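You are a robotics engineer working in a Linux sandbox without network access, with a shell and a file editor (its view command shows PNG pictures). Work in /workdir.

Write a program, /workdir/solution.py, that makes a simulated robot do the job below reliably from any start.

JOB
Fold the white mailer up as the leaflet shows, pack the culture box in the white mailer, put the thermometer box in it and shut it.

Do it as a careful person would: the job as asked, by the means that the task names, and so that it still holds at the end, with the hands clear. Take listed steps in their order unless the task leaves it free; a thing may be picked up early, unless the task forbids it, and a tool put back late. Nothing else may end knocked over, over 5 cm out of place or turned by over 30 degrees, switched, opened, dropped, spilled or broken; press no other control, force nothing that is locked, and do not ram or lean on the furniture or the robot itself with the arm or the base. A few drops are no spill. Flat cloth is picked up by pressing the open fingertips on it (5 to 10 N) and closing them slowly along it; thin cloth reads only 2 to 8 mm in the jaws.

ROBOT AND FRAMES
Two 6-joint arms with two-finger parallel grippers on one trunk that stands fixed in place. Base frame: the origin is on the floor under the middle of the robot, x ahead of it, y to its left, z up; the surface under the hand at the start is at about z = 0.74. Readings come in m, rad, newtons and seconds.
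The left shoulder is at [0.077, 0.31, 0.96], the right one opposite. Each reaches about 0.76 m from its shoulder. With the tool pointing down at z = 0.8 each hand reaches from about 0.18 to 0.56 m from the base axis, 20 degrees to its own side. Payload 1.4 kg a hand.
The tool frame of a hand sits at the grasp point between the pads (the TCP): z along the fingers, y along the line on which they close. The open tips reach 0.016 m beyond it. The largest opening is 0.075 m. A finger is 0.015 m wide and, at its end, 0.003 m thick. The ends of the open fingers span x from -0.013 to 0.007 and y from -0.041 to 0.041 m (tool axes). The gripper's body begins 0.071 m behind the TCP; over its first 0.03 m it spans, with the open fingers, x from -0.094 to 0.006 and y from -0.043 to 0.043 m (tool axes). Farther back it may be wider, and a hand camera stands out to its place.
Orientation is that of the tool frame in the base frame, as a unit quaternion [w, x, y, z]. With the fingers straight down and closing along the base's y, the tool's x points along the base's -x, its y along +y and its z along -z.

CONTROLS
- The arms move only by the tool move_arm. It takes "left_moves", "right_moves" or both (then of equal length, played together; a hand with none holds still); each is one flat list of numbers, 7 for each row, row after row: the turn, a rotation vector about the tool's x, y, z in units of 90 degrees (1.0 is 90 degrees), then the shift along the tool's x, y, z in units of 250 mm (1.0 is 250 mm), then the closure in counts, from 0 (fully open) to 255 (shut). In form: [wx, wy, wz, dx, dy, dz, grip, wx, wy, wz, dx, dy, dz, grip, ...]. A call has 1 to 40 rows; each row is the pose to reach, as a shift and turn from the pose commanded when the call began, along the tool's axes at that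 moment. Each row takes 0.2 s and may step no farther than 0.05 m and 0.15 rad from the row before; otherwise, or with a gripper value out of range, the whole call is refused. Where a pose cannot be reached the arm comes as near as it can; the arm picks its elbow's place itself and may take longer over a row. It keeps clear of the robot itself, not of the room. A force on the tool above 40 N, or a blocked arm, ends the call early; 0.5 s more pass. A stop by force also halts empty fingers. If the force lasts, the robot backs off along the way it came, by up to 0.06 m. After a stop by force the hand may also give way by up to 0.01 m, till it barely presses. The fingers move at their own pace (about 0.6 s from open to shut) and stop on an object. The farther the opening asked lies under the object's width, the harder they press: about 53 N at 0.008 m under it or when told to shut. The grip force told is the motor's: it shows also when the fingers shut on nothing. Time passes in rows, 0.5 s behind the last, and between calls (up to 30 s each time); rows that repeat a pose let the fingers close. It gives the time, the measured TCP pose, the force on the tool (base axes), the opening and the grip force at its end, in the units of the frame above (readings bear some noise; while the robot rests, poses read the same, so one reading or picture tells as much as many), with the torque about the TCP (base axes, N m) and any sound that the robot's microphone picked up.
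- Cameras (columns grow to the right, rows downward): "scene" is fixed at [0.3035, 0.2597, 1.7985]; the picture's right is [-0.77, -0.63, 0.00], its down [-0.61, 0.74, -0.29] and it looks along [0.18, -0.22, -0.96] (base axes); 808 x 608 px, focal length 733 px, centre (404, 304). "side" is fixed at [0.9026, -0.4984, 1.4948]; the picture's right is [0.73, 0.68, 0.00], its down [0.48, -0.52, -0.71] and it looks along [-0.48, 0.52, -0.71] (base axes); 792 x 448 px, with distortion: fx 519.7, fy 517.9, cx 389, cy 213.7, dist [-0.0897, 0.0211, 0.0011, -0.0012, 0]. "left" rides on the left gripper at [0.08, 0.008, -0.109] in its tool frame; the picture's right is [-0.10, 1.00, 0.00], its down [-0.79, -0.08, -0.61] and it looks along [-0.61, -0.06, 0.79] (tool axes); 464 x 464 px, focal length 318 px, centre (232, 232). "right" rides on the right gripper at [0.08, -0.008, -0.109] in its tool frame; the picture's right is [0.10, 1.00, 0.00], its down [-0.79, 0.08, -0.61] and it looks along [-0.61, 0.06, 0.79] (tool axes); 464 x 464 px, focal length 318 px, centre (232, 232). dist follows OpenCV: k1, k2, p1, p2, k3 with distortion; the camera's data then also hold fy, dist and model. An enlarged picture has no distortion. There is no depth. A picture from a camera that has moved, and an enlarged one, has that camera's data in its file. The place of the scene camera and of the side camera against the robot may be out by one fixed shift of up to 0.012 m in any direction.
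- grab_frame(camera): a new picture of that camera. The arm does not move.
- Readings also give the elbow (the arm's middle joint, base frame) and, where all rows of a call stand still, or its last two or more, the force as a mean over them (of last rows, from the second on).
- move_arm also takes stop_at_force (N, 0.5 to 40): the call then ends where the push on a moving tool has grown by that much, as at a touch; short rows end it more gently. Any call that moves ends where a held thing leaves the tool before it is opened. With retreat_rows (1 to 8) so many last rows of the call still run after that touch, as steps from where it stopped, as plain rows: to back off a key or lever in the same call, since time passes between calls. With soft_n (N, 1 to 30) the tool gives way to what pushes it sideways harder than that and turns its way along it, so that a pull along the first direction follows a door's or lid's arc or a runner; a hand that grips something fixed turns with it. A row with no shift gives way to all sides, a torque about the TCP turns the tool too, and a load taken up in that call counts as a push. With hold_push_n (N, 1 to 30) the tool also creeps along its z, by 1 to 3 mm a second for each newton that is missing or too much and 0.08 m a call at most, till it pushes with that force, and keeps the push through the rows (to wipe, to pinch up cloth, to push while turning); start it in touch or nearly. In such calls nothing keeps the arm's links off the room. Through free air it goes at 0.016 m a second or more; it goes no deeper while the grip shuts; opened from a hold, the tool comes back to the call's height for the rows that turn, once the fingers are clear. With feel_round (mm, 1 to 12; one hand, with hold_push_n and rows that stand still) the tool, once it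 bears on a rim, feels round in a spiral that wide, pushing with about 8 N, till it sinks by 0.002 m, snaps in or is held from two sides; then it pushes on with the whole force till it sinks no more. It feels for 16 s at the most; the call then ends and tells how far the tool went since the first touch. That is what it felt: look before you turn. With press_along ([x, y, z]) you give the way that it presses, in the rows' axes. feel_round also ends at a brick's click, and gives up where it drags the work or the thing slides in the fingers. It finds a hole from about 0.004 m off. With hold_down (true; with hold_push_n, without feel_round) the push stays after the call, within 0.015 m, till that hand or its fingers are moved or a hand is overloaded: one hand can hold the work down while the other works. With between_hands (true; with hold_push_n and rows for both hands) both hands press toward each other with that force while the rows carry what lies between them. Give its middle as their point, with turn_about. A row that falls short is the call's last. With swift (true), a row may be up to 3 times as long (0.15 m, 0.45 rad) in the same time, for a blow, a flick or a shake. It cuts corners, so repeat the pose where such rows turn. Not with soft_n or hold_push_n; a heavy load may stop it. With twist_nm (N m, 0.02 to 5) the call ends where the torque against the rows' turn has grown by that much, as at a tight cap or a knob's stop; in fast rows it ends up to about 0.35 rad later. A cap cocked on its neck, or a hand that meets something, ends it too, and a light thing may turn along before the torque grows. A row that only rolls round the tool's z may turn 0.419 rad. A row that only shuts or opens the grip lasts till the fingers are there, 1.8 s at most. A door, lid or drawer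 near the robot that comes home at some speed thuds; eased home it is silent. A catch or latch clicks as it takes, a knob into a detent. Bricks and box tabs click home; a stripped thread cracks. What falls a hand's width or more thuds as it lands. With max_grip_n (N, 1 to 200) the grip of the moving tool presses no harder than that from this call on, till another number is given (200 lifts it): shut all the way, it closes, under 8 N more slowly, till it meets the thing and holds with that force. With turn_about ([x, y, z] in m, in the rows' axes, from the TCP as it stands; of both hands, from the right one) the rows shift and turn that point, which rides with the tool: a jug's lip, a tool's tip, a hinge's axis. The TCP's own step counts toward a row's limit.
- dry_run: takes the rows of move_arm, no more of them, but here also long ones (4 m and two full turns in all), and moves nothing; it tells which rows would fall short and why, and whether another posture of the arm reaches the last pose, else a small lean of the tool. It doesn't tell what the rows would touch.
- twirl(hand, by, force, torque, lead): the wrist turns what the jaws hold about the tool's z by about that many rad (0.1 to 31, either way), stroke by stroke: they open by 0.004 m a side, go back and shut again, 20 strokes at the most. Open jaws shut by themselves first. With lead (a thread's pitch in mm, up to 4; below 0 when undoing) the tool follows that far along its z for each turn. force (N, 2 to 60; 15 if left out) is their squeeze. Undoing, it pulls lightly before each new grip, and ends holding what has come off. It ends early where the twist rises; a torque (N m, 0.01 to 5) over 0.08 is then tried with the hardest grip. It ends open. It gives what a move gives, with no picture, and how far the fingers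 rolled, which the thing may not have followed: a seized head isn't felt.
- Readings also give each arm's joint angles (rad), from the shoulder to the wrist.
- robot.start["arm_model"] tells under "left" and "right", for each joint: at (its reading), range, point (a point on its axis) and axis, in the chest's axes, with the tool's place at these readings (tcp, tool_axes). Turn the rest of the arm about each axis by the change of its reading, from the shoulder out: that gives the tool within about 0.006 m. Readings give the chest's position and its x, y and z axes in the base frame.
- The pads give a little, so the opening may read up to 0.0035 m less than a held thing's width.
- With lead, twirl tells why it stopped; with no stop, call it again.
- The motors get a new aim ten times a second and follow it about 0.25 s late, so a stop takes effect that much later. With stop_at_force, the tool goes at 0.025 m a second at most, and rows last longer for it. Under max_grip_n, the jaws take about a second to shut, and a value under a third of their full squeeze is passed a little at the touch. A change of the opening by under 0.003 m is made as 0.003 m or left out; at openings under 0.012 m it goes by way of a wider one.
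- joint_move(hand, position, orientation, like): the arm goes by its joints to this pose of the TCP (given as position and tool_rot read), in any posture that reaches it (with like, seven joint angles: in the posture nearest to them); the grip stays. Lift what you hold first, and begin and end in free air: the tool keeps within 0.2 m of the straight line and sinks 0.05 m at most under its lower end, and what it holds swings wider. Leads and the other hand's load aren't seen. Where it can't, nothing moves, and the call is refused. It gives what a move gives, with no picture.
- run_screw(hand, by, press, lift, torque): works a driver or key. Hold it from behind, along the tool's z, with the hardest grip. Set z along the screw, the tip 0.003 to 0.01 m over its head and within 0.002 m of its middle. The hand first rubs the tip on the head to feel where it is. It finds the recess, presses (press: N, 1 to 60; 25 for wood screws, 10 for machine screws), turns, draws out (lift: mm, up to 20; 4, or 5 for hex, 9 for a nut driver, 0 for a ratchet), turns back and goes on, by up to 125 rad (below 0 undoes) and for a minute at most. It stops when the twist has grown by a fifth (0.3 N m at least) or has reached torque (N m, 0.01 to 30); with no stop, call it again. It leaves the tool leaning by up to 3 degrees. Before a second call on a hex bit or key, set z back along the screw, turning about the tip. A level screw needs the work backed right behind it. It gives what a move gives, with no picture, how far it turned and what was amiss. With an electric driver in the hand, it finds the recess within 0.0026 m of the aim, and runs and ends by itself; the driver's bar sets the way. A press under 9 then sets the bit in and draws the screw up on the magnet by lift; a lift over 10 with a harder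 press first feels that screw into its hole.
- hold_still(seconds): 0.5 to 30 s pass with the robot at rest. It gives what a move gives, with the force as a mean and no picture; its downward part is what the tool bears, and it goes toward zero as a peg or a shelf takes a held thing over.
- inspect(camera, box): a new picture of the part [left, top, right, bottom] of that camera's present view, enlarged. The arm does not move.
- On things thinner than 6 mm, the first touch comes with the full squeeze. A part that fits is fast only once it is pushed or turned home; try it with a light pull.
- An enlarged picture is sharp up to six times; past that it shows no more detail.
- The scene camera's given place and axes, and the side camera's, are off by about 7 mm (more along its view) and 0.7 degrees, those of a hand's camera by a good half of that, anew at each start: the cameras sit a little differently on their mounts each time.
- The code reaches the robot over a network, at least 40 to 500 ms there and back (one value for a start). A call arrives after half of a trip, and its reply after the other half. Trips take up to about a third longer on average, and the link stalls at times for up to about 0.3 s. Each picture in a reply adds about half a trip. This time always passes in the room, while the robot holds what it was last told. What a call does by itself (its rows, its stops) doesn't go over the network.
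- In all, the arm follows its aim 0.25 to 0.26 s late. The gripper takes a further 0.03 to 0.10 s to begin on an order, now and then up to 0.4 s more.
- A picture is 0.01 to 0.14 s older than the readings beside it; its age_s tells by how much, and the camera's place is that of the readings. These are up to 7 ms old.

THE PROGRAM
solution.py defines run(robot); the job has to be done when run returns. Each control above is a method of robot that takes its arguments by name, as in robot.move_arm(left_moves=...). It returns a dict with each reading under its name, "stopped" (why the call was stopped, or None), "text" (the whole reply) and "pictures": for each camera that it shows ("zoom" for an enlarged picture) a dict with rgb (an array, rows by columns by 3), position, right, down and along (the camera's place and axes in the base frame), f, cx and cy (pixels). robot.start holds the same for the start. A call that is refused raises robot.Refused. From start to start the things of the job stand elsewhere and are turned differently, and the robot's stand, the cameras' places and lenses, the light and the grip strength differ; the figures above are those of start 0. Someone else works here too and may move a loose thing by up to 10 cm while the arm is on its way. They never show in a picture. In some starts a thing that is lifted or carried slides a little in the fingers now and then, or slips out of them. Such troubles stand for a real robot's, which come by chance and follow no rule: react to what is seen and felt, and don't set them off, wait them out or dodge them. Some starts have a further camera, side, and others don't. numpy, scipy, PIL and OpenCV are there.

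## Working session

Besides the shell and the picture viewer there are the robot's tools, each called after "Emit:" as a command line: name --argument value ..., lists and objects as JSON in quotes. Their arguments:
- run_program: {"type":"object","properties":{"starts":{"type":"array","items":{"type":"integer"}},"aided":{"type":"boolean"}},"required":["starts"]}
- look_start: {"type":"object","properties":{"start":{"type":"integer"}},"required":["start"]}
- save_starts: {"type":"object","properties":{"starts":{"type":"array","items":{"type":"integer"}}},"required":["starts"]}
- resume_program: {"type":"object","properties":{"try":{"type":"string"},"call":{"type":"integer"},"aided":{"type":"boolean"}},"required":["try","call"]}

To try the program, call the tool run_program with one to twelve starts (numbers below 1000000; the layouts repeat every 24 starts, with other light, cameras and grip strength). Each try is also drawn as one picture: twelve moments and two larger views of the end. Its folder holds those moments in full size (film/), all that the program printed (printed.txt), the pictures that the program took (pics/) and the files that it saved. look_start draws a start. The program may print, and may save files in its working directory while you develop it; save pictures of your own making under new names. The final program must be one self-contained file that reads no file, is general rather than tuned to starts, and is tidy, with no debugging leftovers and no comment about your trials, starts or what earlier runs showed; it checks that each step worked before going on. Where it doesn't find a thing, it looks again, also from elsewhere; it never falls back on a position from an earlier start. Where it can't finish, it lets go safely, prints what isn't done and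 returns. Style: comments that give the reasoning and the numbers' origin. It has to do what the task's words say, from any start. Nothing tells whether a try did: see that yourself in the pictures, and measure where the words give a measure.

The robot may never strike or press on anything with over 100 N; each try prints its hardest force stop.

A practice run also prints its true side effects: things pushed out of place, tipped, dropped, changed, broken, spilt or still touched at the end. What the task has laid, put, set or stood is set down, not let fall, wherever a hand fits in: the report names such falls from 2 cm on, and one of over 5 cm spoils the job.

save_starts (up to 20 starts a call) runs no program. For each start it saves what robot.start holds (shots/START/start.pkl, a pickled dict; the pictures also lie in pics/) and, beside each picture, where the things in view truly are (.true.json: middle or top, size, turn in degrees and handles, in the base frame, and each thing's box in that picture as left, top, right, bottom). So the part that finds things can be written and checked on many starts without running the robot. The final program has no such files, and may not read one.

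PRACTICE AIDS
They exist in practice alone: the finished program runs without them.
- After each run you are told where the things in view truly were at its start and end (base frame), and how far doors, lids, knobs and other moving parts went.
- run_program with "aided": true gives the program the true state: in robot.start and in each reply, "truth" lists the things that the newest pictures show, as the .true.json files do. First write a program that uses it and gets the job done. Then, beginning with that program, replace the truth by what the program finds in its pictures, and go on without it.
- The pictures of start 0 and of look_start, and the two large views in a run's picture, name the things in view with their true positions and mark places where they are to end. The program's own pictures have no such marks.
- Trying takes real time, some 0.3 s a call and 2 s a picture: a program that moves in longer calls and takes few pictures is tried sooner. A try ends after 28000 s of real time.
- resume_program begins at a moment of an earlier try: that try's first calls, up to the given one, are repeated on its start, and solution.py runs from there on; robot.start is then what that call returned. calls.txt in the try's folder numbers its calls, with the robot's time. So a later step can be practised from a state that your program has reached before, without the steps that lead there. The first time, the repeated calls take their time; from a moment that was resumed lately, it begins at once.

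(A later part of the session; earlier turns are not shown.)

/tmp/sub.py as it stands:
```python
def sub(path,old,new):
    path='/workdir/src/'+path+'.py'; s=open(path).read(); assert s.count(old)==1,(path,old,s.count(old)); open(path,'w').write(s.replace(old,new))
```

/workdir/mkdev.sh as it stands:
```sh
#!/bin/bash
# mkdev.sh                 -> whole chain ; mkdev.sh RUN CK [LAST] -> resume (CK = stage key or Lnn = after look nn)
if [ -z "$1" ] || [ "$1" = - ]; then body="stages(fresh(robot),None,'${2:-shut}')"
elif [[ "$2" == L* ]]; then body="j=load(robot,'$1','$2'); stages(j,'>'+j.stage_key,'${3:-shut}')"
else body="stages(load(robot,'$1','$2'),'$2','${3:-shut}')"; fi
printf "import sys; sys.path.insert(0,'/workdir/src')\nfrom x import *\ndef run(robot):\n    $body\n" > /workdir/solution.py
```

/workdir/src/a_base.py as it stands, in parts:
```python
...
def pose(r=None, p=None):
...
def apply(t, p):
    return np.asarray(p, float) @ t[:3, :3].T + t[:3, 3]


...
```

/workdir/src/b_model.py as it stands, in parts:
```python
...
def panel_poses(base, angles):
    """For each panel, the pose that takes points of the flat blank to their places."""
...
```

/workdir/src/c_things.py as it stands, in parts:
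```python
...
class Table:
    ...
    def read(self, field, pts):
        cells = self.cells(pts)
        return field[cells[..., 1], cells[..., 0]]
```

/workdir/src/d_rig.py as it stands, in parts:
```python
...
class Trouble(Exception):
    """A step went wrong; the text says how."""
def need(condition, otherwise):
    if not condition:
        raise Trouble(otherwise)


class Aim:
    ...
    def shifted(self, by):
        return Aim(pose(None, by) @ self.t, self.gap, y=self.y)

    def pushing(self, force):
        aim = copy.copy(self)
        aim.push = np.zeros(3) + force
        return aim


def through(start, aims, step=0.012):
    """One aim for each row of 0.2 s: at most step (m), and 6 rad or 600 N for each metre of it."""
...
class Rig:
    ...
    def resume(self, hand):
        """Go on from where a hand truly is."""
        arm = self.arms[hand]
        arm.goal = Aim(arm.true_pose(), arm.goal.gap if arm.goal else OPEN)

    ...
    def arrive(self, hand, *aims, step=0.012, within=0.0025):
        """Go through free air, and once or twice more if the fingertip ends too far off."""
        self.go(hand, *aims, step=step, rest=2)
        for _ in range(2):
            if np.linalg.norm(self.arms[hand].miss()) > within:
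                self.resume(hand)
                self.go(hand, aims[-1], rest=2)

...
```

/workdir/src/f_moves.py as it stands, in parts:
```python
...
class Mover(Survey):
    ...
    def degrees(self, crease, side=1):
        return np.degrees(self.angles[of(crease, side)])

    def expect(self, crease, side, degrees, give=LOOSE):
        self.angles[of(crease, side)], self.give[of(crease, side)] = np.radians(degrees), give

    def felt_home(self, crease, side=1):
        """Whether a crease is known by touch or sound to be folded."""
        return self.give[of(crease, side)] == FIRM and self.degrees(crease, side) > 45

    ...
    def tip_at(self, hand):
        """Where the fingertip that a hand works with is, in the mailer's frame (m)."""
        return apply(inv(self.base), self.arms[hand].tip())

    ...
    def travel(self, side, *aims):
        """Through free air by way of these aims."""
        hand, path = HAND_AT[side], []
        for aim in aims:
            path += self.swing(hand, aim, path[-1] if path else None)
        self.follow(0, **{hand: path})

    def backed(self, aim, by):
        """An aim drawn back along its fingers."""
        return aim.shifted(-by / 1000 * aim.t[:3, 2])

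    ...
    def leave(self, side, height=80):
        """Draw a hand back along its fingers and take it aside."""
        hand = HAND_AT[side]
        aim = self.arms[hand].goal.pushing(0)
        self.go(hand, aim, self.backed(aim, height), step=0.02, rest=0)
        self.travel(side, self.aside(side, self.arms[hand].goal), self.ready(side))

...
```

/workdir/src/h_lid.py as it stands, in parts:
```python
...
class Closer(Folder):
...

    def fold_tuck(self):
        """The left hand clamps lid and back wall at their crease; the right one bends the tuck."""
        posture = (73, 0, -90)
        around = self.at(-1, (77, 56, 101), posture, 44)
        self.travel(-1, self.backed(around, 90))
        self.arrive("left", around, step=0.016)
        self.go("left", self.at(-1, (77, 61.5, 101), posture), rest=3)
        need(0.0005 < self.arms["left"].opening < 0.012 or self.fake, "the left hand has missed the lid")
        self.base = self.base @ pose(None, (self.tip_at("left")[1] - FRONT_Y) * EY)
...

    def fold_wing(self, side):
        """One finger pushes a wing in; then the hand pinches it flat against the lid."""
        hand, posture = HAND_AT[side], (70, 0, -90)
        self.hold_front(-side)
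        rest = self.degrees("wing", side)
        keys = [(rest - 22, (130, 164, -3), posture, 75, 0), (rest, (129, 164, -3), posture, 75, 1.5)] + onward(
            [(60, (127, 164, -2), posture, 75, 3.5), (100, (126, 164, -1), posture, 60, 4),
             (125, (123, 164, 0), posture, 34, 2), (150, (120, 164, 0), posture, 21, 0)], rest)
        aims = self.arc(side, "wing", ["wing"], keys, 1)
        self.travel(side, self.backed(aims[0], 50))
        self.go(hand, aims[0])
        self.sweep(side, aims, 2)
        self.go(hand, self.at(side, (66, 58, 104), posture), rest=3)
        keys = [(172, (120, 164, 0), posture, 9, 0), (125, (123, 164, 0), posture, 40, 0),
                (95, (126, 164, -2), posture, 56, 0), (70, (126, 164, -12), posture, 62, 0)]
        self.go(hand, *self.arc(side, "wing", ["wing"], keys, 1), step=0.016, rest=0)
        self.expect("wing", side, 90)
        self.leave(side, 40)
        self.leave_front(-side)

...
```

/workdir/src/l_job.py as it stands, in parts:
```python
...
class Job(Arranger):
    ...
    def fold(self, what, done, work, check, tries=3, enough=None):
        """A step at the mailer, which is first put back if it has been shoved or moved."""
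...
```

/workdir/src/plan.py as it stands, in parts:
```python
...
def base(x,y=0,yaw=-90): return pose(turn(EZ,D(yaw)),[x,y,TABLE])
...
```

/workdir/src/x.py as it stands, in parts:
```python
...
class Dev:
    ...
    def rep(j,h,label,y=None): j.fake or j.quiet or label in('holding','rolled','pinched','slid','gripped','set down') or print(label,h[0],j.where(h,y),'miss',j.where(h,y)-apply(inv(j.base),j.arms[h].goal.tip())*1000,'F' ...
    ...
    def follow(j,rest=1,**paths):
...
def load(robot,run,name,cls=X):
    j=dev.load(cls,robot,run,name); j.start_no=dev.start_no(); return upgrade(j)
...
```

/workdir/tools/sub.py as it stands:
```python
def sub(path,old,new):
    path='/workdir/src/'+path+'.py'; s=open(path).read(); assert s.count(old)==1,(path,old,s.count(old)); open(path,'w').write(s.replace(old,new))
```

```bash
cd /workdir && cp -r src bak/src_093 && cat > /tmp/ed.py <<'EOF'
s=open('/workdir/src/h_lid.py').read()
a=s.index('    def fold_tuck'); b=s.index('    def fold_wing')
new='''    def on_tuck(self, first, last, force, off=3):
        """The right hand's shut fingers behind the tuck, 43 mm from its crease, from one angle to another."""
        return self.arc(1, "tuck", ["tuck"], [(angle, (-8, 288 - angle / 45, -off), (31, 13, -94), 0,
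                                               (0, force * (90 - angle) / 240, force)) for angle in (first, last)])

    def tuck_felt(self):
        """The cameras see the tuck edge-on or white on white, so the fingertip has to tell its angle."""
        _, y, z = self.tip_at("right") - apply(panel_poses(np.eye(4), self.angles)["lid"], PANELS["tuck"][1])
        if not 0.028 < np.hypot(y, z) < 0.061:
            # Along the crease the way is free, on whichever side of the tuck the finger has got.
            self.resume("right")
            self.go("right", self.arms["right"].goal.shifted(0.15 * self.base[:3, 0]))
            raise Trouble("the finger has slipped on the tuck")
        return np.degrees(np.arctan2(-y, z))

    def fold_tuck(self):
        """The left hand clamps lid and back wall at their crease; the right one bends the tuck."""
        around, clamp = self.at(-1, (77, 56, 101), (73, 0, -90), 44), self.at(-1, (77, 61.5, 101), (73, 0, -90))
        self.travel(-1, self.backed(around, 90))
        self.arrive("left", around, step=0.016)
        self.go("left", clamp, rest=3)
        need(0.0005 < self.arms["left"].opening < 0.012 or self.fake, "the left hand has missed the lid")
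        self.base = self.base @ pose(None, (self.tip_at("left")[1] - FRONT_Y) * EY)
        self.expect("lid", 1, 0)
        angle = self.degrees("tuck")
        start, *_, touch = self.on_tuck(angle - 22, angle, 0, 6)
        self.travel(1, start.shifted(self.base[:3, :3] @ (0.14, 0, 0.01)))
        self.go("right", start, touch, step=0.02, rest=0)
        # The crease takes about 0.27 N m, or 6.3 N, and the arm's friction some newtons more. The aim keeps
        # just ahead of the fingertip, so that the push stays square, and the push follows the headway made.
        felt, force = angle, 5
        for _ in range(24):
            last, angle = angle, np.clip(felt + 14, angle, 124)
            aims = self.on_tuck(last, angle, force)[1:]
            held = clamp.pushing(4 * np.cos(np.radians(angle)) * self.base[:3, 1])
            self.follow(right=through(self.arms["right"].goal, aims), left=through(self.arms["left"].goal, [held]))
            before, felt = felt, self.tuck_felt()
            self.expect("tuck", 1, SET * (felt - 13))
            if felt > 114:
                break
            force = np.clip(force + 0.14 * (9 - felt + before), 4.5, 12)
        self.rep("right", "tuck %.0f" % felt)
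        aims = self.on_tuck(angle, 0.75 * angle, 1.5)[1:] + self.on_tuck(0.7 * angle, 0.45 * angle, 0, 8)
        self.follow(0, right=through(self.arms["right"].goal, aims, 0.016), left=[clamp])
        if felt > 104:
            self.expect("tuck", 1, SET * felt, FIRM)
        self.leave(1, 20)
        self.go("left", around, rest=1)
        self.leave(-1, 90)

'''
open('/workdir/src/h_lid.py','w').write(s[:a]+new+s[b:])
EOF
python /tmp/ed.py; cat /tmp/k1.py; cat > solution.py <<'EOF'
import sys; sys.path.insert(0,'/workdir/src')
from x import *
def run(robot):
    j=load(robot,'092','therm'); j.fold("folding the tuck", lambda: j.felt_home("tuck"), j.fold_tuck, j.look)
EOF
```

```text
import sys; sys.path.insert(0,'/workdir/src'); sys.path.insert(0,'/workdir')
from plan import *
j=fake(.385); j.raise_front(); j.flush('front'); j.lift_lid(); j.raise_back(); j.flush('back'); j.angles.update(ang(fe=-40,be=-15)); j.fold_ears(1); j.fold_ears(-1); j.flush('ears'); 
for s in (1,-1): j.fold_side(s); j.expect_side(s,LATCHED,FIRM); j.flush('side')
j.fold_tuck(); j.flush('tuck'); j.fold_wing(1); j.fold_wing(-1); j.flush('wings'); j.shut_lid(); j.flush('lid')
L=np.concatenate(j.low)*1000
for y in range(-160,320,40):
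    m=(L[:,1]>=y)&(L[:,1]<y+40)
    if m.any(): print(y,L[m,0].min().round(),L[m,0].max().round(),end=' | ')
print(j.rows)
```

Emit:
resume_program --try "092_start216" --call 549 --aided true

```text
start 216: the program ran to its end; ended at 1086 s after 27 calls; force stops 0; side effects: none; picture: runs/094_start216/film.png
truly, at the start (base frame, m): white mailer middle [0.52, -0.04, 0.741], turned 46.0 degrees; culture box middle [0.578, 0.299, 0.749], turned -119.0 degrees; white mailer inside top [0.517, -0.038, 0.743], turned 46.0 degrees; thermometer box middle [0.334, -0.321, 0.749], turned -74.0 degrees; white mailer left inner wall middle [0.379, -0.188, 0.741], turned to 0.0 degrees (shut 90.0, open 0.0); white mailer left back ear middle [0.366, -0.069, 0.741], turned to 0.0 degrees (shut 90.0, open 0.0); white mailer left wall top middle [0.402, -0.163, 0.741], turned to 0.0 degrees (shut 90.0, open 0.0); white mailer left outer wall middle [0.426, -0.138, 0.741], turned to 0.0 degrees (shut 90.0, open 0.0); white mailer left lid wing middle [0.306, 0.005, 0.741], turned to 0.0 degrees (shut 90.0, open 0.0); white mailer left front ear middle [0.498, -0.196, 0.741], turned to -0.0 degrees (shut 90.0, open 0.0); white mailer back wall middle [0.453, 0.024, 0.741], turned to -0.0 degrees (shut 90.0, open 0.0); white mailer lid middle [0.387, 0.087, 0.741], turned to -0.0 degrees (shut 90.0, open 0.0); white mailer front wall middle [0.587, -0.105, 0.741], turned to 0.0 degrees (shut 90.0, open 0.0); white mailer tuck flap middle [0.323, 0.148, 0.741], turned to -0.0 degrees (shut 90.0, open 0.0); white mailer right lid wing middle [0.466, 0.171, 0.741], turned to 0.0 degrees (shut 90.0, open 0.0); white mailer right back ear middle [0.542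, 0.115, 0.741], turned to 0.0 degrees (shut 90.0, open 0.0)
truly, at the end (base frame, m): white mailer middle [0.386, -0.013, 0.741], turned -89.0 degrees; culture box middle [0.411, 0.026, 0.752], turned 92.0 degrees; white mailer inside top [0.39, -0.013, 0.743], turned -89.0 degrees; thermometer box middle [0.37, -0.021, 0.752], turned 92.0 degrees; white mailer right lid wing middle [0.45, -0.127, 0.865], turned to -1.6 degrees (shut 90.0, open 0.0); white mailer left lid wing middle [0.445, 0.104, 0.865], turned to 0.3 degrees (shut 90.0, open 0.0); white mailer right wall top middle [0.388, -0.113, 0.805], turned to 80.6 degrees (shut 90.0, open 0.0); white mailer left wall top middle [0.383, 0.088, 0.805], turned to 80.6 degrees (shut 90.0, open 0.0); white mailer right front ear middle [0.353, -0.113, 0.772], turned to 89.5 degrees (shut 90.0, open 0.0); white mailer right outer wall middle [0.388, -0.116, 0.773], turned to 89.6 degrees (shut 90.0, open 0.0); white mailer left outer wall middle [0.383, 0.091, 0.773], turned to 89.6 degrees (shut 90.0, open 0.0); white mailer right inner wall middle [0.388, -0.109, 0.775], turned to 98.7 degrees (shut 90.0, open 0.0); white mailer left inner wall middle [0.384, 0.084, 0.775], turned to 98.7 degrees (shut 90.0, open 0.0); white mailer tuck flap middle [0.422, -0.012, 0.934], turned to 69.1 degrees (shut 90.0, open 0.0); white mailer lid middle [0.447, -0.011, 0.864], turned to -0.4 degrees (shut 90.0, open 0.0); white mailer front wall middle [0.324, -0.014, 0.773], turned to 89.4 degrees (shut 90.0, open 0.0)
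truly, parts that move: white mailer left inner wall turns from 90 (shut) to 0 (open) degrees: 0 at the start, 0 to 98.7 on the way, 98.7 at the end; white mailer left back ear turns from 90 (shut) to 0 (open) degrees: 0 at the start, 0 to 89.6 on the way, 89.6 at the end; white mailer left wall top turns from 90 (shut) to 0 (open) degrees: 0 at the start, 0 to 80.6 on the way, 80.6 at the end; white mailer left outer wall turns from 90 (shut) to 0 (open) degrees: 0 at the start, 0 to 89.6 on the way, 89.6 at the end; white mailer left lid wing turns from 90 (shut) to 0 (open) degrees: 0 at the start, -0.1 to 0.9 on the way, 0.3 at the end; white mailer left front ear turns from 90 (shut) to 0 (open) degrees: -0 at the start, -0 to 89.6 on the way, 89.5 at the end; white mailer back wall turns from 90 (shut) to 0 (open) degrees: -0 at the start, -0 to 90.6 on the way, 90 at the end; white mailer lid turns from 90 (shut) to 0 (open) degrees: -0 at the start, -0.5 to 3.5 on the way, -0.4 at the end
tuck 122 r [ -7.   40.3 167.2] miss [ 1.  10.   1.3] F [-0.9 -3.6  5.9] w 0.0 36.6
look 1 c576 | 0.81 moved 2,2,-0.2
```

```bash
cd /workdir && cut -c1-190 runs/094_start216/trace.txt
```

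```text
550 fold_tuck25 l[-165,56,126] m[-1,-0,-1] p[0,0,0] F[0,-2,2] w44/0 | 
551 fold_tuck26 l[-78,56,101] m[-1,-0,-0] p[0,0,0] F[-0,0,1] w44/0 | Y=-12
552 fold_tuck27 l[-78,62,101] m[-1,0,-0] p[0,0,0] F[1,-3,0] w2/53 | X=383
553 fold_tuck33 r[132,94,233] m[0,2,2] p[0,0,0] F[0,-4,-1] w0/36 | 
554 fold_tuck34 r[-6,76,223] m[2,-1,-5] p[0,0,0] F[-2,4,0] w0/37 | 
555 fold_tuck42 r[-9,53,224] m[-1,-9,-3] p[0,-5,0] F[-1,5,-0] w0/36 l[-79,68,102] m[-2,6,1] p[-0,4,0] F[0,-5,-0] w2/53 | lid=2 tuck=11 X=389 Y=-10 yaw=-91
556 fold_tuck42 r[-9,49,222] m[-1,-0,-1] p[-0,-4,-1] F[-1,7,2] w0/36 l[-79,68,102] m[-2,7,1] p[0,3,0] F[0,-5,-1] w2/53 | tuck=14
557 fold_tuck42 r[-9,48,222] m[-1,4,1] p[-0,-4,-2] F[-1,8,4] w0/36 l[-79,68,102] m[-2,7,1] p[0,3,0] F[1,-6,-1] w2/53 | 
558 fold_tuck42 r[-9,47,222] m[-1,3,2] p[0,-5,-3] F[-1,8,4] w0/37 l[-79,68,102] m[-2,7,1] p[-0,3,0] F[0,-7,-0] w2/53 | 
559 fold_tuck42 r[-9,45,220] m[-1,2,1] p[-0,-6,-3] F[-0,9,5] w0/37 l[-79,68,102] m[-2,7,1] p[0,3,0] F[-1,-6,-1] w2/53 | tuck=16
560 fold_tuck42 r[-9,42,219] m[-1,1,1] p[0,-7,-4] F[-1,8,6] w0/36 l[-79,68,102] m[-2,7,1] p[0,3,0] F[-1,-6,-0] w2/52 | tuck=20
561 fold_tuck42 r[-9,37,215] m[-1,-2,-1] p[0,-7,-5] F[-0,7,7] w0/36 l[-79,68,102] m[-2,7,1] p[0,3,0] F[-1,-4,-1] w2/54 | tuck=32
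562 fold_tuck42 r[-9,27,204] m[-1,-7,-7] p[0,-6,-7] F[-2,6,6] w0/37 l[-79,68,102] m[-2,7,1] p[0,2,0] F[-1,-3,-1] w2/52 | tuck=59
563 fold_tuck42 r[-9,27,195] m[-1,-1,-3] p[-0,-2,-7] F[-2,4,6] w0/37 l[-79,67,102] m[-2,5,1] p[0,1,0] F[-1,-2,-0] w2/53 | tuck=76
564 fold_tuck42 r[-9,27,186] m[-1,1,-5] p[-0,-0,-7] F[-2,3,6] w0/37 l[-79,66,102] m[-2,5,1] p[0,0,0] F[-1,-2,-0] w2/53 | tuck=93
565 fold_tuck42 r[-7,31,178] m[1,6,-4] p[-0,1,-6] F[-0,-0,7] w0/37 l[-78,65,102] m[-1,4,1] p[0,-1,0] F[-1,-1,-0] w2/53 | tuck=108 X=387
566 fold_tuck42 r[-7,36,172] m[1,8,-1] p[0,3,-5] F[-1,-2,6] w0/36 l[-77,63,101] m[-0,2,0] p[0,-2,0] F[-1,-0,1] w2/53 | lid=0 tuck=121 X=385 Y=-12 yaw=-89
567 fold_tuck42 r[-7,40,167] m[1,10,1] p[0,4,-4] F[-1,-4,6] w0/37 l[-77,63,101] m[-0,2,0] p[-0,-2,0] F[-0,1,-0] w2/53 | tuck=133
568 fold_tuck50 r[-8,40,217] m[-0,1,0] p[0,0,0] F[1,-3,-1] w0/36 l[-79,65,101] m[-2,3,0] p[0,0,0] F[1,-2,0] w2/53 | tuck=69
569 leave184 r[3,38,232] m[1,2,-2] p[0,0,0] F[0,-1,-1] w0/37 | 
570 leave185 r[241,-43,170] m[1,2,-0] p[0,0,0] F[-0,-0,1] w75/0 | 
571 fold_tuck54 l[-79,56,99] m[-2,-0,-2] p[0,0,0] F[-0,2,-1] w44/0 | 
572 leave184 l[-164,61,126] m[-1,5,-1] p[0,0,0] F[1,-3,-1] w44/0 | 
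573 leave185 l[-239,-43,171] m[1,2,1] p[0,0,0] F[-2,3,1] w75/0 | 
```

```bash
cd /workdir && cat > /tmp/ed.py <<'EOF'
import sys; sys.path.insert(0,'/tmp')
from sub import sub
sub('h_lid','''        return self.arc(1, "tuck", ["tuck"], [(angle, (-8, 288 - angle / 45, -off), (31, 13, -94), 0,
                                               (0, force * (90 - angle) / 240, force)) for angle in (first, last)])''',
'''        # A third of the push goes towards the free edge, or the fingertip would creep into the crease.
        return self.arc(1, "tuck", ["tuck"], [(angle, (-8, 288 - angle / 45, -off), (31, 13, -94), 0, (0, force / 3, force))
                                              for angle in (first, last)])''')
sub('h_lid','felt, force = angle, 5','felt, force = angle, 6')
sub('h_lid','clamp.pushing(4 * np.cos','clamp.pushing(3.2 * np.cos')
sub('h_lid','0.028 < np.hypot','0.024 < np.hypot')
sub('h_lid','0.14 * (9 - felt + before), 4.5, 12)','0.14 * (9 - felt + before), 6.5 - felt / 50, 12)')
EOF
python /tmp/ed.py
```

```text
(no output)
```

Emit:
resume_program --try "092_start216" --call 549 --aided true

```text
start 216: the program ran to its end; ended at 1084 s after 25 calls; force stops 0; side effects: none; picture: runs/095_start216/film.png
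truly, at the start (base frame, m): white mailer middle [0.52, -0.04, 0.741], turned 46.0 degrees; culture box middle [0.578, 0.299, 0.749], turned -119.0 degrees; white mailer inside top [0.517, -0.038, 0.743], turned 46.0 degrees; thermometer box middle [0.334, -0.321, 0.749], turned -74.0 degrees; white mailer left inner wall middle [0.379, -0.188, 0.741], turned to 0.0 degrees (shut 90.0, open 0.0); white mailer left back ear middle [0.366, -0.069, 0.741], turned to 0.0 degrees (shut 90.0, open 0.0); white mailer left wall top middle [0.402, -0.163, 0.741], turned to 0.0 degrees (shut 90.0, open 0.0); white mailer left outer wall middle [0.426, -0.138, 0.741], turned to 0.0 degrees (shut 90.0, open 0.0); white mailer left lid wing middle [0.306, 0.005, 0.741], turned to 0.0 degrees (shut 90.0, open 0.0); white mailer left front ear middle [0.498, -0.196, 0.741], turned to -0.0 degrees (shut 90.0, open 0.0); white mailer back wall middle [0.453, 0.024, 0.741], turned to -0.0 degrees (shut 90.0, open 0.0); white mailer lid middle [0.387, 0.087, 0.741], turned to -0.0 degrees (shut 90.0, open 0.0); white mailer front wall middle [0.587, -0.105, 0.741], turned to 0.0 degrees (shut 90.0, open 0.0); white mailer tuck flap middle [0.323, 0.148, 0.741], turned to -0.0 degrees (shut 90.0, open 0.0); white mailer right lid wing middle [0.466, 0.171, 0.741], turned to 0.0 degrees (shut 90.0, open 0.0); white mailer right back ear middle [0.542, 0.115, 0.741], turned to 0.0 degrees (shut 90.0, open 0.0)
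truly, at the end (base frame, m): white mailer middle [0.384, -0.012, 0.741], turned -89.0 degrees; culture box middle [0.409, 0.026, 0.752], turned 91.0 degrees; white mailer inside top [0.388, -0.012, 0.743], turned -89.0 degrees; thermometer box middle [0.368, -0.021, 0.752], turned 92.0 degrees; white mailer right lid wing middle [0.447, -0.127, 0.865], turned to -1.6 degrees (shut 90.0, open 0.0); white mailer left lid wing middle [0.443, 0.104, 0.865], turned to 1.2 degrees (shut 90.0, open 0.0); white mailer right wall top middle [0.385, -0.113, 0.805], turned to 80.6 degrees (shut 90.0, open 0.0); white mailer left wall top middle [0.382, 0.088, 0.805], turned to 80.6 degrees (shut 90.0, open 0.0); white mailer right front ear middle [0.351, -0.113, 0.772], turned to 89.5 degrees (shut 90.0, open 0.0); white mailer right outer wall middle [0.385, -0.116, 0.773], turned to 89.6 degrees (shut 90.0, open 0.0); white mailer left outer wall middle [0.382, 0.091, 0.773], turned to 89.6 degrees (shut 90.0, open 0.0); white mailer right inner wall middle [0.385, -0.109, 0.775], turned to 98.7 degrees (shut 90.0, open 0.0); white mailer left inner wall middle [0.382, 0.084, 0.775], turned to 98.7 degrees (shut 90.0, open 0.0); white mailer tuck flap middle [0.418, -0.012, 0.932], turned to 73.0 degrees (shut 90.0, open 0.0); white mailer lid middle [0.445, -0.012, 0.864], turned to -0.0 degrees (shut 90.0, open 0.0); white mailer front wall middle [0.322, -0.013, 0.773], turned to 89.4 degrees (shut 90.0, open 0.0)
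truly, parts that move: white mailer left inner wall turns from 90 (shut) to 0 (open) degrees: 0 at the start, 0 to 98.7 on the way, 98.7 at the end; white mailer left back ear turns from 90 (shut) to 0 (open) degrees: 0 at the start, 0 to 89.6 on the way, 89.6 at the end; white mailer left wall top turns from 90 (shut) to 0 (open) degrees: 0 at the start, 0 to 80.6 on the way, 80.6 at the end; white mailer left outer wall turns from 90 (shut) to 0 (open) degrees: 0 at the start, 0 to 89.6 on the way, 89.6 at the end; white mailer left lid wing turns from 90 (shut) to 0 (open) degrees: 0 at the start, -0.1 to 2.6 on the way, 1.2 at the end; white mailer left front ear turns from 90 (shut) to 0 (open) degrees: -0 at the start, -0 to 89.5 on the way, 89.5 at the end; white mailer back wall turns from 90 (shut) to 0 (open) degrees: -0 at the start, -0 to 90.7 on the way, 90.1 at the end; white mailer lid turns from 90 (shut) to 0 (open) degrees: -0 at the start, -0.5 to 3.6 on the way, -0 at the end
tuck 130 r [ -2.9  28.1 150.9] miss [  5.1  -2.2 -15.1] F [-0.6 -1.7  2.3] w 0.0 36.1
look 1 c574 | 0.81 moved 2,-1,-0.5
```

```bash
cd /workdir && cut -c1-190 runs/095_start216/trace.txt
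```

```text
550 fold_tuck26 l[-165,54,125] m[-2,-2,-2] p[0,0,0] F[1,-3,2] w44/0 | 
551 fold_tuck27 l[-78,56,101] m[-1,0,0] p[0,0,0] F[-1,0,1] w44/0 | Y=-12
552 fold_tuck28 l[-78,62,101] m[-1,1,-0] p[0,0,0] F[0,-3,0] w2/53 | wL=2 X=383
553 fold_tuck34 r[132,93,233] m[0,1,2] p[0,0,0] F[0,-4,-1] w0/36 | 
554 fold_tuck35 r[-6,75,222] m[2,-1,-5] p[0,0,0] F[-2,5,0] w0/37 | 
555 fold_tuck43 r[-9,50,223] m[-1,-13,-5] p[0,-6,1] F[-3,8,1] w0/37 l[-79,66,102] m[-2,6,1] p[-0,3,0] F[-0,-5,0] w2/53 | lid=2 tuck=12 X=387 Y=-10 yaw=-91
556 fold_tuck43 r[-9,44,221] m[-1,-1,-0] p[0,-6,-2] F[0,8,4] w0/36 l[-79,67,101] m[-2,6,0] p[-0,3,0] F[-0,-6,-1] w2/53 | tuck=15
557 fold_tuck43 r[-9,43,220] m[-1,2,2] p[0,-6,-3] F[-0,8,4] w0/37 l[-79,67,101] m[-2,6,0] p[-0,2,0] F[-0,-6,-0] w2/53 | 
558 fold_tuck43 r[-8,42,219] m[-0,3,2] p[0,-7,-4] F[-0,8,6] w0/37 l[-79,67,101] m[-2,6,0] p[0,2,0] F[-1,-7,-2] w2/53 | tuck=16
559 fold_tuck43 r[-9,39,218] m[-1,1,2] p[0,-8,-4] F[-0,8,6] w0/36 l[-79,67,101] m[-2,6,0] p[0,2,0] F[-1,-6,-0] w2/53 | tuck=21
560 fold_tuck43 r[-9,27,209] m[-1,-9,-5] p[0,-8,-5] F[-2,7,4] w0/36 l[-79,67,101] m[-2,6,0] p[0,2,0] F[-1,-6,1] w3/53 | tuck=45
561 fold_tuck43 r[-10,21,195] m[-2,-8,-8] p[0,-5,-6] F[-2,6,6] w0/36 l[-79,66,101] m[-2,5,0] p[-0,1,0] F[-1,-4,-0] w2/53 | tuck=74
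562 fold_tuck43 r[-10,23,186] m[-2,-3,-3] p[0,-2,-6] F[-1,4,6] w0/36 l[-78,65,101] m[-1,4,0] p[0,-0,0] F[-1,-4,0] w2/53 | tuck=90
563 fold_tuck43 r[-9,26,177] m[-1,1,-4] p[-0,-1,-6] F[0,1,7] w0/36 l[-78,64,101] m[-1,3,0] p[0,-1,0] F[-1,-1,-0] w2/54 | tuck=108 X=385
564 fold_tuck43 r[-8,31,170] m[0,4,-3] p[-0,0,-6] F[-1,-0,6] w0/37 l[-78,63,100] m[-1,2,-1] p[-0,-1,0] F[-0,-2,0] w2/53 | lid=1 tuck=123
565 fold_tuck43 r[-3,28,151] m[5,-2,-15] p[-0,1,-5] F[-1,-2,2] w0/36 l[-78,62,100] m[-1,1,-1] p[0,-2,0] F[0,-1,2] w2/53 | tuck=141 X=383 Y=-12 yaw=-89
566 fold_tuck51 r[-8,40,218] m[-0,2,1] p[0,0,0] F[1,-3,-2] w0/36 l[-78,62,100] m[-1,1,-1] p[0,0,0] F[1,-1,2] w2/53 | tuck=73
567 leave184 r[2,39,231] m[0,3,-3] p[0,0,0] F[0,1,-2] w0/37 | 
568 leave185 r[240,-45,169] m[0,-0,-1] p[0,0,0] F[0,-0,1] w75/0 | 
569 fold_tuck55 l[-79,55,101] m[-2,-0,-0] p[0,0,0] F[0,2,-2] w44/0 | 
570 leave184 l[-165,62,127] m[-2,6,-0] p[0,0,0] F[2,-2,-0] w44/0 | 
571 leave185 l[-240,-43,171] m[0,2,1] p[0,0,0] F[-0,3,-1] w75/0 | 
```

```bash
cd /workdir && cat > /tmp/ed.py <<'EOF'
import sys; sys.path.insert(0,'/tmp')
from sub import sub
sub('h_lid','felt, force = angle, 6','felt, force = angle, 6.5')
sub('h_lid','angle, 124)','angle, 118)')
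sub('h_lid','if felt > 114:','if felt > 107:')
sub('h_lid','if felt > 104:\n            self.expect("tuck", 1, SET * felt, FIRM)','if felt > 100:\n            self.expect("tuck", 1, SET * (felt + 6), FIRM)')
EOF
python /tmp/ed.py; cat build.py; sed -n 1,255p src/j_pack.py
```

```text
"""python build.py [out]: joins src/ into one file without the development hooks"""
import re,sys
MODS='a_base b_model c_see c_shape c_things d_rig e_survey f_moves g_fold h_lid i_plan j_pack k_push l_job'.split()
parts=[]
for m in MODS:
    s=open(f'/workdir/src/{m}.py').read()
    s=re.sub(r'^from [a-z]_\w+ import \*\n','',s,flags=re.M)
    s=re.sub(r'^ +self\.(rep|trace|peek|trace_box|trace_calibration)\(.*\n','',s,flags=re.M)
    s=re.sub(r'^ +self\.expected = .*\n','',s,flags=re.M)
    s=s.replace(' or self.fake','')
    s=s.replace('aims[-1].angles, aims[-1].axes = angles, ','aims[-1].axes = ').replace('aim.angles, aim.axes = angles, ','aim.axes = ')
    parts.append(s.strip('\n'))
out='\n\n\n'.join(parts)+'\n'
assert not re.search(r'fake|\.rep\(|trace|peek',out.replace('np.trace','').replace('traced','')),re.findall(r'.*(?:fake|\.rep\(|trace|peek).*',out)
compile(out,'solution.py','exec')
open(sys.argv[1] if sys.argv[1:] else '/workdir/solution.py','w').write(out); print(len(out.splitlines()),'lines')
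from i_plan import *

# ---------------------------------------------------------------- the boxes
# A grip is (degrees by which the hand leans towards its camera, m from the box's middle to the tips).
# In the mailer the hand has to lean by 25 degrees, for the fingers' backs to clear the walls; the
# long box is held a little off its middle, where the fingers come down beside the culture box.
PACKING_GRIPS = {CULTURE: [(25, 0.0)], THERMOMETER: [(25, 0.01)]}
# On the open table any lean will do that keeps the camera and the fingers' backs off it.
FREE_GRIPS = [(lean, 0.0) for lean in (25, 10, 38, -5, -20)]
# The boxes are light cartons; this holds them and leaves no dent.
BOX_GRIP = 14
# The side wall is 67 mm high; the rest is for a box that sags in the fingers.
OVER_WALL = 92


def grip_on(name, lean, along):
    """The tool's pose in the frame of a box: camera towards its +x, fingertips 5 mm above its underside."""
    r = frame(turn(EY, np.radians(lean)) @ -EZ, EX)
    return pose(r, [along, 0, 0.005 - SIZES[name][2] / 2] - TIP_Z * r[:, 2])


def heading_of(t):
    return np.arctan2(t[1, 0], t[0, 0])


class Packer(Closer):
    """Finds the two boxes, moves them about, and packs them."""

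    def __init__(self, robot):
        super().__init__(robot)
        self.boxes, self.packed, self.grip = {}, [], None

    def spot(self, name, pic, camera):
        """Note where a picture shows a box, if it shows over half of its outline."""
        t, length, share = seek_box(tinted(pic, name, self.white[camera]), name, self.panels())
        found = share > 0.8 and length > 1.1 * SIZES[name][:2].sum() and 0.1 < t[0, 3] < 0.85 and abs(t[1, 3]) < 0.7
        self.trace_box(name, pic, camera, t, length, share)
        if found:
            self.boxes[name] = t
        return found

    def hand_for(self, name):
        return "left" if self.boxes[name][1, 3] > self.base[1, 3] else "right"

    def find_box(self, name, first):
        """Look for a box from above, with the hand named first and then the other, and with the scene camera."""
        for hand in (first, OTHER[first]):
            for x, y in ((0.28, 0.33), (0.42, 0.36), (0.26, 0.47), (0.3, 0.17)):
                if self.spot(name, self.overview(hand, x, y), hand):
                    return
            self.park(hand)
            if self.spot(name, self.scene_picture(), "scene"):
                return
        raise Trouble("the %s is not to be seen" % name)

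    def in_mailer(self, name):
        return np.all(np.abs(apply(inv(self.base), self.boxes[name][:3, 3])[:2]) < (SIDE_X, FRONT_Y))

    def carried(self, hand, grip, start, end):
        """The best way for a box from one pose on the table to another, held just clear of the
        table and turning either way round: the arm's least ease on it, and the box's poses."""
        ways, change = [], wrap(heading_of(end) - heading_of(start))
        for angle in (change, change - np.sign(change) * 2 * np.pi):
            n = int(max(abs(angle) / 0.25, apart(start, end)[0] / 0.05)) + 1
            way = [pose(turn(EZ, s * angle) @ start[:3, :3], start[:3, 3] + s * (end - start)[:3, 3] + 0.012 * EZ)
                   for s in np.linspace(0, 1, n + 1)]
            ease = min(0.25, *(self.arms[hand].ease(t @ grip) for t in [start, end] + way))
            ways.append((ease - 0.01 * abs(angle), way))
        return max(ways, key=lambda way: way[0])

    def best_grip(self, name, hand, start, end, grips):
        """The easiest way to take a box that gets it from start to end: the ease, the grip, and the
        box's pose, which may be either way round."""
        options = []
        for grip in (grip_on(name, *numbers) for numbers in grips):
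            for t in (start, slid(start, [np.pi, 0, 0])):
                # The camera has to clear the folded mailer.
                x, y, _ = apply(inv(self.base) @ t @ grip, HAND_BODY).T
                fouls = self.degrees("front") > 40 and np.any((np.abs(x) < 0.16) & (y > -0.075) & (y < 0.1))
                options.append((self.carried(hand, grip, t, end)[0] - fouls, grip, t))
        return max(options, key=lambda option: option[0])

    def poking(self, hand, points):
        """Aims with the lowest corner of the shut fingers at these points, as upright as the arm
        reaches with ease, and rolled so that the hand clears the trunk."""
        arm = self.arms[hand]

        def steepest(point, roll):
            for pitch in range(0, 71, 2):
                t = aimed(hand, point, pitch, 0, roll)
                if arm.motor_angles(t)[1] > 0.13:
                    break
            return Aim(t, 0).shifted((point[2] - apply(t, hand_parts(0)[0])[:, 2].min()) * EZ)

        # Slanted, the fingertip lies lower with its narrow side along the slant.
        slanted = np.abs(flat(points) - SHOULDERS[hand]).max() > 0.43
        return max(([steepest(point, roll) for point in points] for roll in [0, -45, 45, -90, 90][::-1 if slanted else 1]),
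                   key=lambda aims: min(0.1, *(arm.ease(aim.t) for aim in aims)))

    def nudge(self, name, hand):
        """Push a box that no grip reaches towards the middle of the arm's reach."""
        t = self.boxes[name]
        wanted = on_table(SHOULDERS[hand] + 0.34 + 0.05j * SIDE[hand]) - t[:3, 3]
        axis = int(abs(wanted @ t[:3, 1]) > 0.7 * abs(wanted @ t[:3, 0]))
        way = t[:3, axis] * np.sign(wanted @ t[:3, axis])
        behind = on_table(flat(t[:3, 3])) - way * (SIZES[name][axis] / 2 + 0.026) + 0.006 * EZ
        aims = self.poking(hand, behind + np.linspace(0, 0.11, 4)[:, None] * way)
        self.follow(0, **{hand: self.flight(hand, aims[0].shifted(0.06 * EZ))})
        self.arrive(hand, aims[0])
        self.go(hand, *aims[1:], step=0.008)
        self.go(hand, aims[-1].shifted(0.06 * EZ - 0.01 * way), step=0.02, rest=0)

    def pick(self, name, hand, end, grips):
        """Grip a box so that it can be carried to end. Returns its pose as it was gripped."""
        arm, width = self.arms[hand], SIZES[name][1]
        for _ in range(6):
            ease, self.grip, t = self.best_grip(name, hand, self.boxes[name], end, grips)
            if ease < 0.02:
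                need(grips is FREE_GRIPS, "the %s cannot be packed from where it lies" % name)
                self.nudge(name, hand)
                self.find_box(name, hand)
                continue
            aim = Aim(t @ self.grip, min(OPEN, width + 0.026))
            self.follow(4, **{hand: self.flight(hand, aim.shifted(0.06 * EZ))})
            # The box may have been moved since it was seen.
            if not self.spot(name, self.hand_picture(hand), hand):
                self.go(hand, aim.shifted(0.12 * EZ), step=0.02, rest=0)
                self.find_box(name, hand)
                continue
            seen = min((slid(self.boxes[name], [flip, 0, 0]) for flip in (0, np.pi)), key=lambda s: apart(s, t)[1])
            if apart(seen, t)[0] > 0.015 or apart(seen, t)[1] > 0.15:
                continue
            aim = Aim(seen @ self.grip, aim.gap)
            self.arrive(hand, aim.shifted(0.02 * EZ))
            self.arrive(hand, aim, step=0.007)
            need(arm.miss()[2] > -0.007, "a finger has come down on the %s" % name)
            arm.grip_limit = BOX_GRIP
            self.go(hand, Aim(aim.t, 0), rest=6)
            self.rep(hand, "gripped")
            need(abs(1.044 * arm.opening - width) < 0.006 or self.fake, "the %s is not between the fingers" % name)
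            arm.carrying = True
            return seen
        raise Trouble("the %s cannot be gripped where it lies" % name)

    def sits_well(self, name, hand):
        """Whether a box is still in the fingers as it was gripped, or else has slid down or tilted."""
        arm = self.arms[hand]
        need(abs(1.044 * arm.opening - SIZES[name][1]) < 0.008, "the %s has slipped out" % name)
        pic, nominal = self.hand_picture(hand), arm.true_pose() @ inv(self.grip)
        t, length, share = fit_box([filled(tinted(pic, name, self.white[hand]))], name, nominal, self.panels(), HELD)
        self.trace_box(name, pic, "held", t, length, share, nominal)
        slide = apply(inv(t), arm.tip()) - apply(inv(nominal), arm.tip())
        well = share > 0.8 and abs(slide[0]) < 0.012 and slide[2] < 0.0065 and apart(t, nominal)[1] < 0.13
        if well:
            self.grip = pose(None, slide[0] * EX) @ self.grip
        return well

    def box_aim(self, name, t, tipped=0.0):
        """The aim that puts a box at t, or tipped to the mailer's front by some degrees with its lowest corner at that height."""
        box = about(t[:3, 3], self.base[:3, 0], np.radians(tipped)) @ t
        box[2, 3] += corners_of(name, t)[:, 2].min() - corners_of(name, box)[:, 2].min()
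        return Aim(box @ self.grip, 0)

    def carry(self, name, hand, end, grips):
        """Take a box to a pose just above end."""
        start = self.pick(name, hand, end, grips)
        aims = [self.box_aim(name, t) for t in self.carried(hand, self.grip, start, end)[1]]
        self.go(hand, aims[0], step=0.005, rest=0)
        self.go(hand, *aims, step=0.016, rest=2)

    def set_down(self, name, hand, aim, room):
        """Lower a box till it stands, and open by room (m) on each side."""
        arm = self.arms[hand]
        self.go(hand, aim, aim.pushing(-2 * EZ), step=0.008, rest=2)
        self.rep(hand, "set down")
        need(arm.miss()[2] > -0.02, "the %s has come down on something" % name)
        arm.carrying = False
        self.go(hand, Aim(aim.t, arm.opening + 2 * room), rest=2)
        arm.grip_limit = 200

    def put_on_table(self, name, hand, t):
        self.set_down(name, hand, self.box_aim(name, t), 0.01)
        self.go(hand, self.arms[hand].goal.shifted(0.06 * EZ), step=0.016, rest=0)
        self.boxes[name] = t

    def move_box(self, name, end):
        hand = self.hand_for(name)
        self.carry(name, hand, end, FREE_GRIPS)
        self.put_on_table(name, hand, end)

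    def berth(self, name, side, x, y, z, base=None):
        """A box's pose in the mailer's frame, from its underside's middle (mm), for the hand of this side."""
        place = np.array([side * x, y, z]) / 1000 + SIZES[name][2] / 2 * EZ
        return (self.base if base is None else base) @ pose(turn(EZ, (1 - side) * np.pi / 2), place)

    def beside(self, name, side, z=0, base=None):
        """Where a box is brought before it is lifted over the side wall."""
        return self.berth(name, side, 135 + 500 * SIZES[name][0], -12, z, base)

    def hoist(self, name, hand):
        """Bring a box up beside the wall. One that has slid in the fingers is set down and gripped anew."""
        side = SIDE_OF[hand]
        for _ in range(4):
            self.carry(name, hand, self.beside(name, side), PACKING_GRIPS[name])
            if self.sits_well(name, hand):
                self.go(hand, self.box_aim(name, self.beside(name, side, OVER_WALL)), step=0.016, rest=2)
                if self.sits_well(name, hand):
                    return
            self.put_on_table(name, hand, self.beside(name, side))
        raise Trouble("the %s keeps sliding in the fingers" % name)

    def pack(self, name):
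        """The culture box goes to the back of the floor and the thermometer box before it."""
        hand = self.hand_for(name)
        side, arm = SIDE_OF[hand], self.arms[hand]
        # The way down, as (x, y, z in mm, degrees tipped). The farther back a box goes, the
        # more the hand has to lean to the front, to keep its wrist off the upright lid.
        if name == CULTURE:
            way = [(33, -5, OVER_WALL, 6), (33, -5, 80, 8), (33, 17, 26, 20), (33, 25, 3, 22)]
        else:
            y = np.clip(1000 * apply(inv(self.base), corners_of(CULTURE, self.boxes[CULTURE]))[:, 1].min() - 21, -26, -16)
            way = [(6, -20, OVER_WALL, 2), (6, y - 3, 26, 3), (6, y - 3, 16, 3), (6, y, 3, 4)]

        def aims():
            return [self.box_aim(name, self.berth(name, side, *key[:3]), key[3]) for key in way]

        self.hoist(name, hand)
        self.go(hand, aims()[0], step=0.016, rest=2)
        # The mailer may have been moved meanwhile.
        self.look()
        self.arrive(hand, *aims()[:-1])
        self.set_down(name, hand, aims()[-1], 0.004)
        self.go(hand, self.backed(arm.goal, 78), step=0.012, rest=0)
        self.travel(side, self.aside(side, arm.goal), self.ready(side))

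    def peer_in(self, name, hand):
        """Whether a hand's camera sees a box from over its side wall."""
        side = SIDE_OF[hand]
        self.travel(side, self.at(side, (60, -25, 130), (22, 30, -90), 75))
        self.go(hand, self.arms[hand].goal, rest=2)
        found = self.spot(name, self.hand_picture(hand), hand)
        self.travel(side, self.ready(side))
        return found

    def look_for(self, name):
        """Find the mailer again, and a box: in it first, and else on the table. Notes whether it is packed."""
        hand = self.hand_for(name)
        self.look()
        # The nearer side wall hides part of a box from the hand that packed it.
        if not (self.peer_in(name, OTHER[hand]) or self.peer_in(name, hand)):
            self.find_box(name, hand)
            for side in HAND_AT:
                self.travel(side, self.ready(side))
        if self.in_mailer(name):
            self.packed.append(name)
```

```bash
cd /workdir && ./mkdev.sh && cat solution.py
```

```text
import sys; sys.path.insert(0,'/workdir/src')
from x import *
def run(robot):
    stages(fresh(robot),None,'shut')
```

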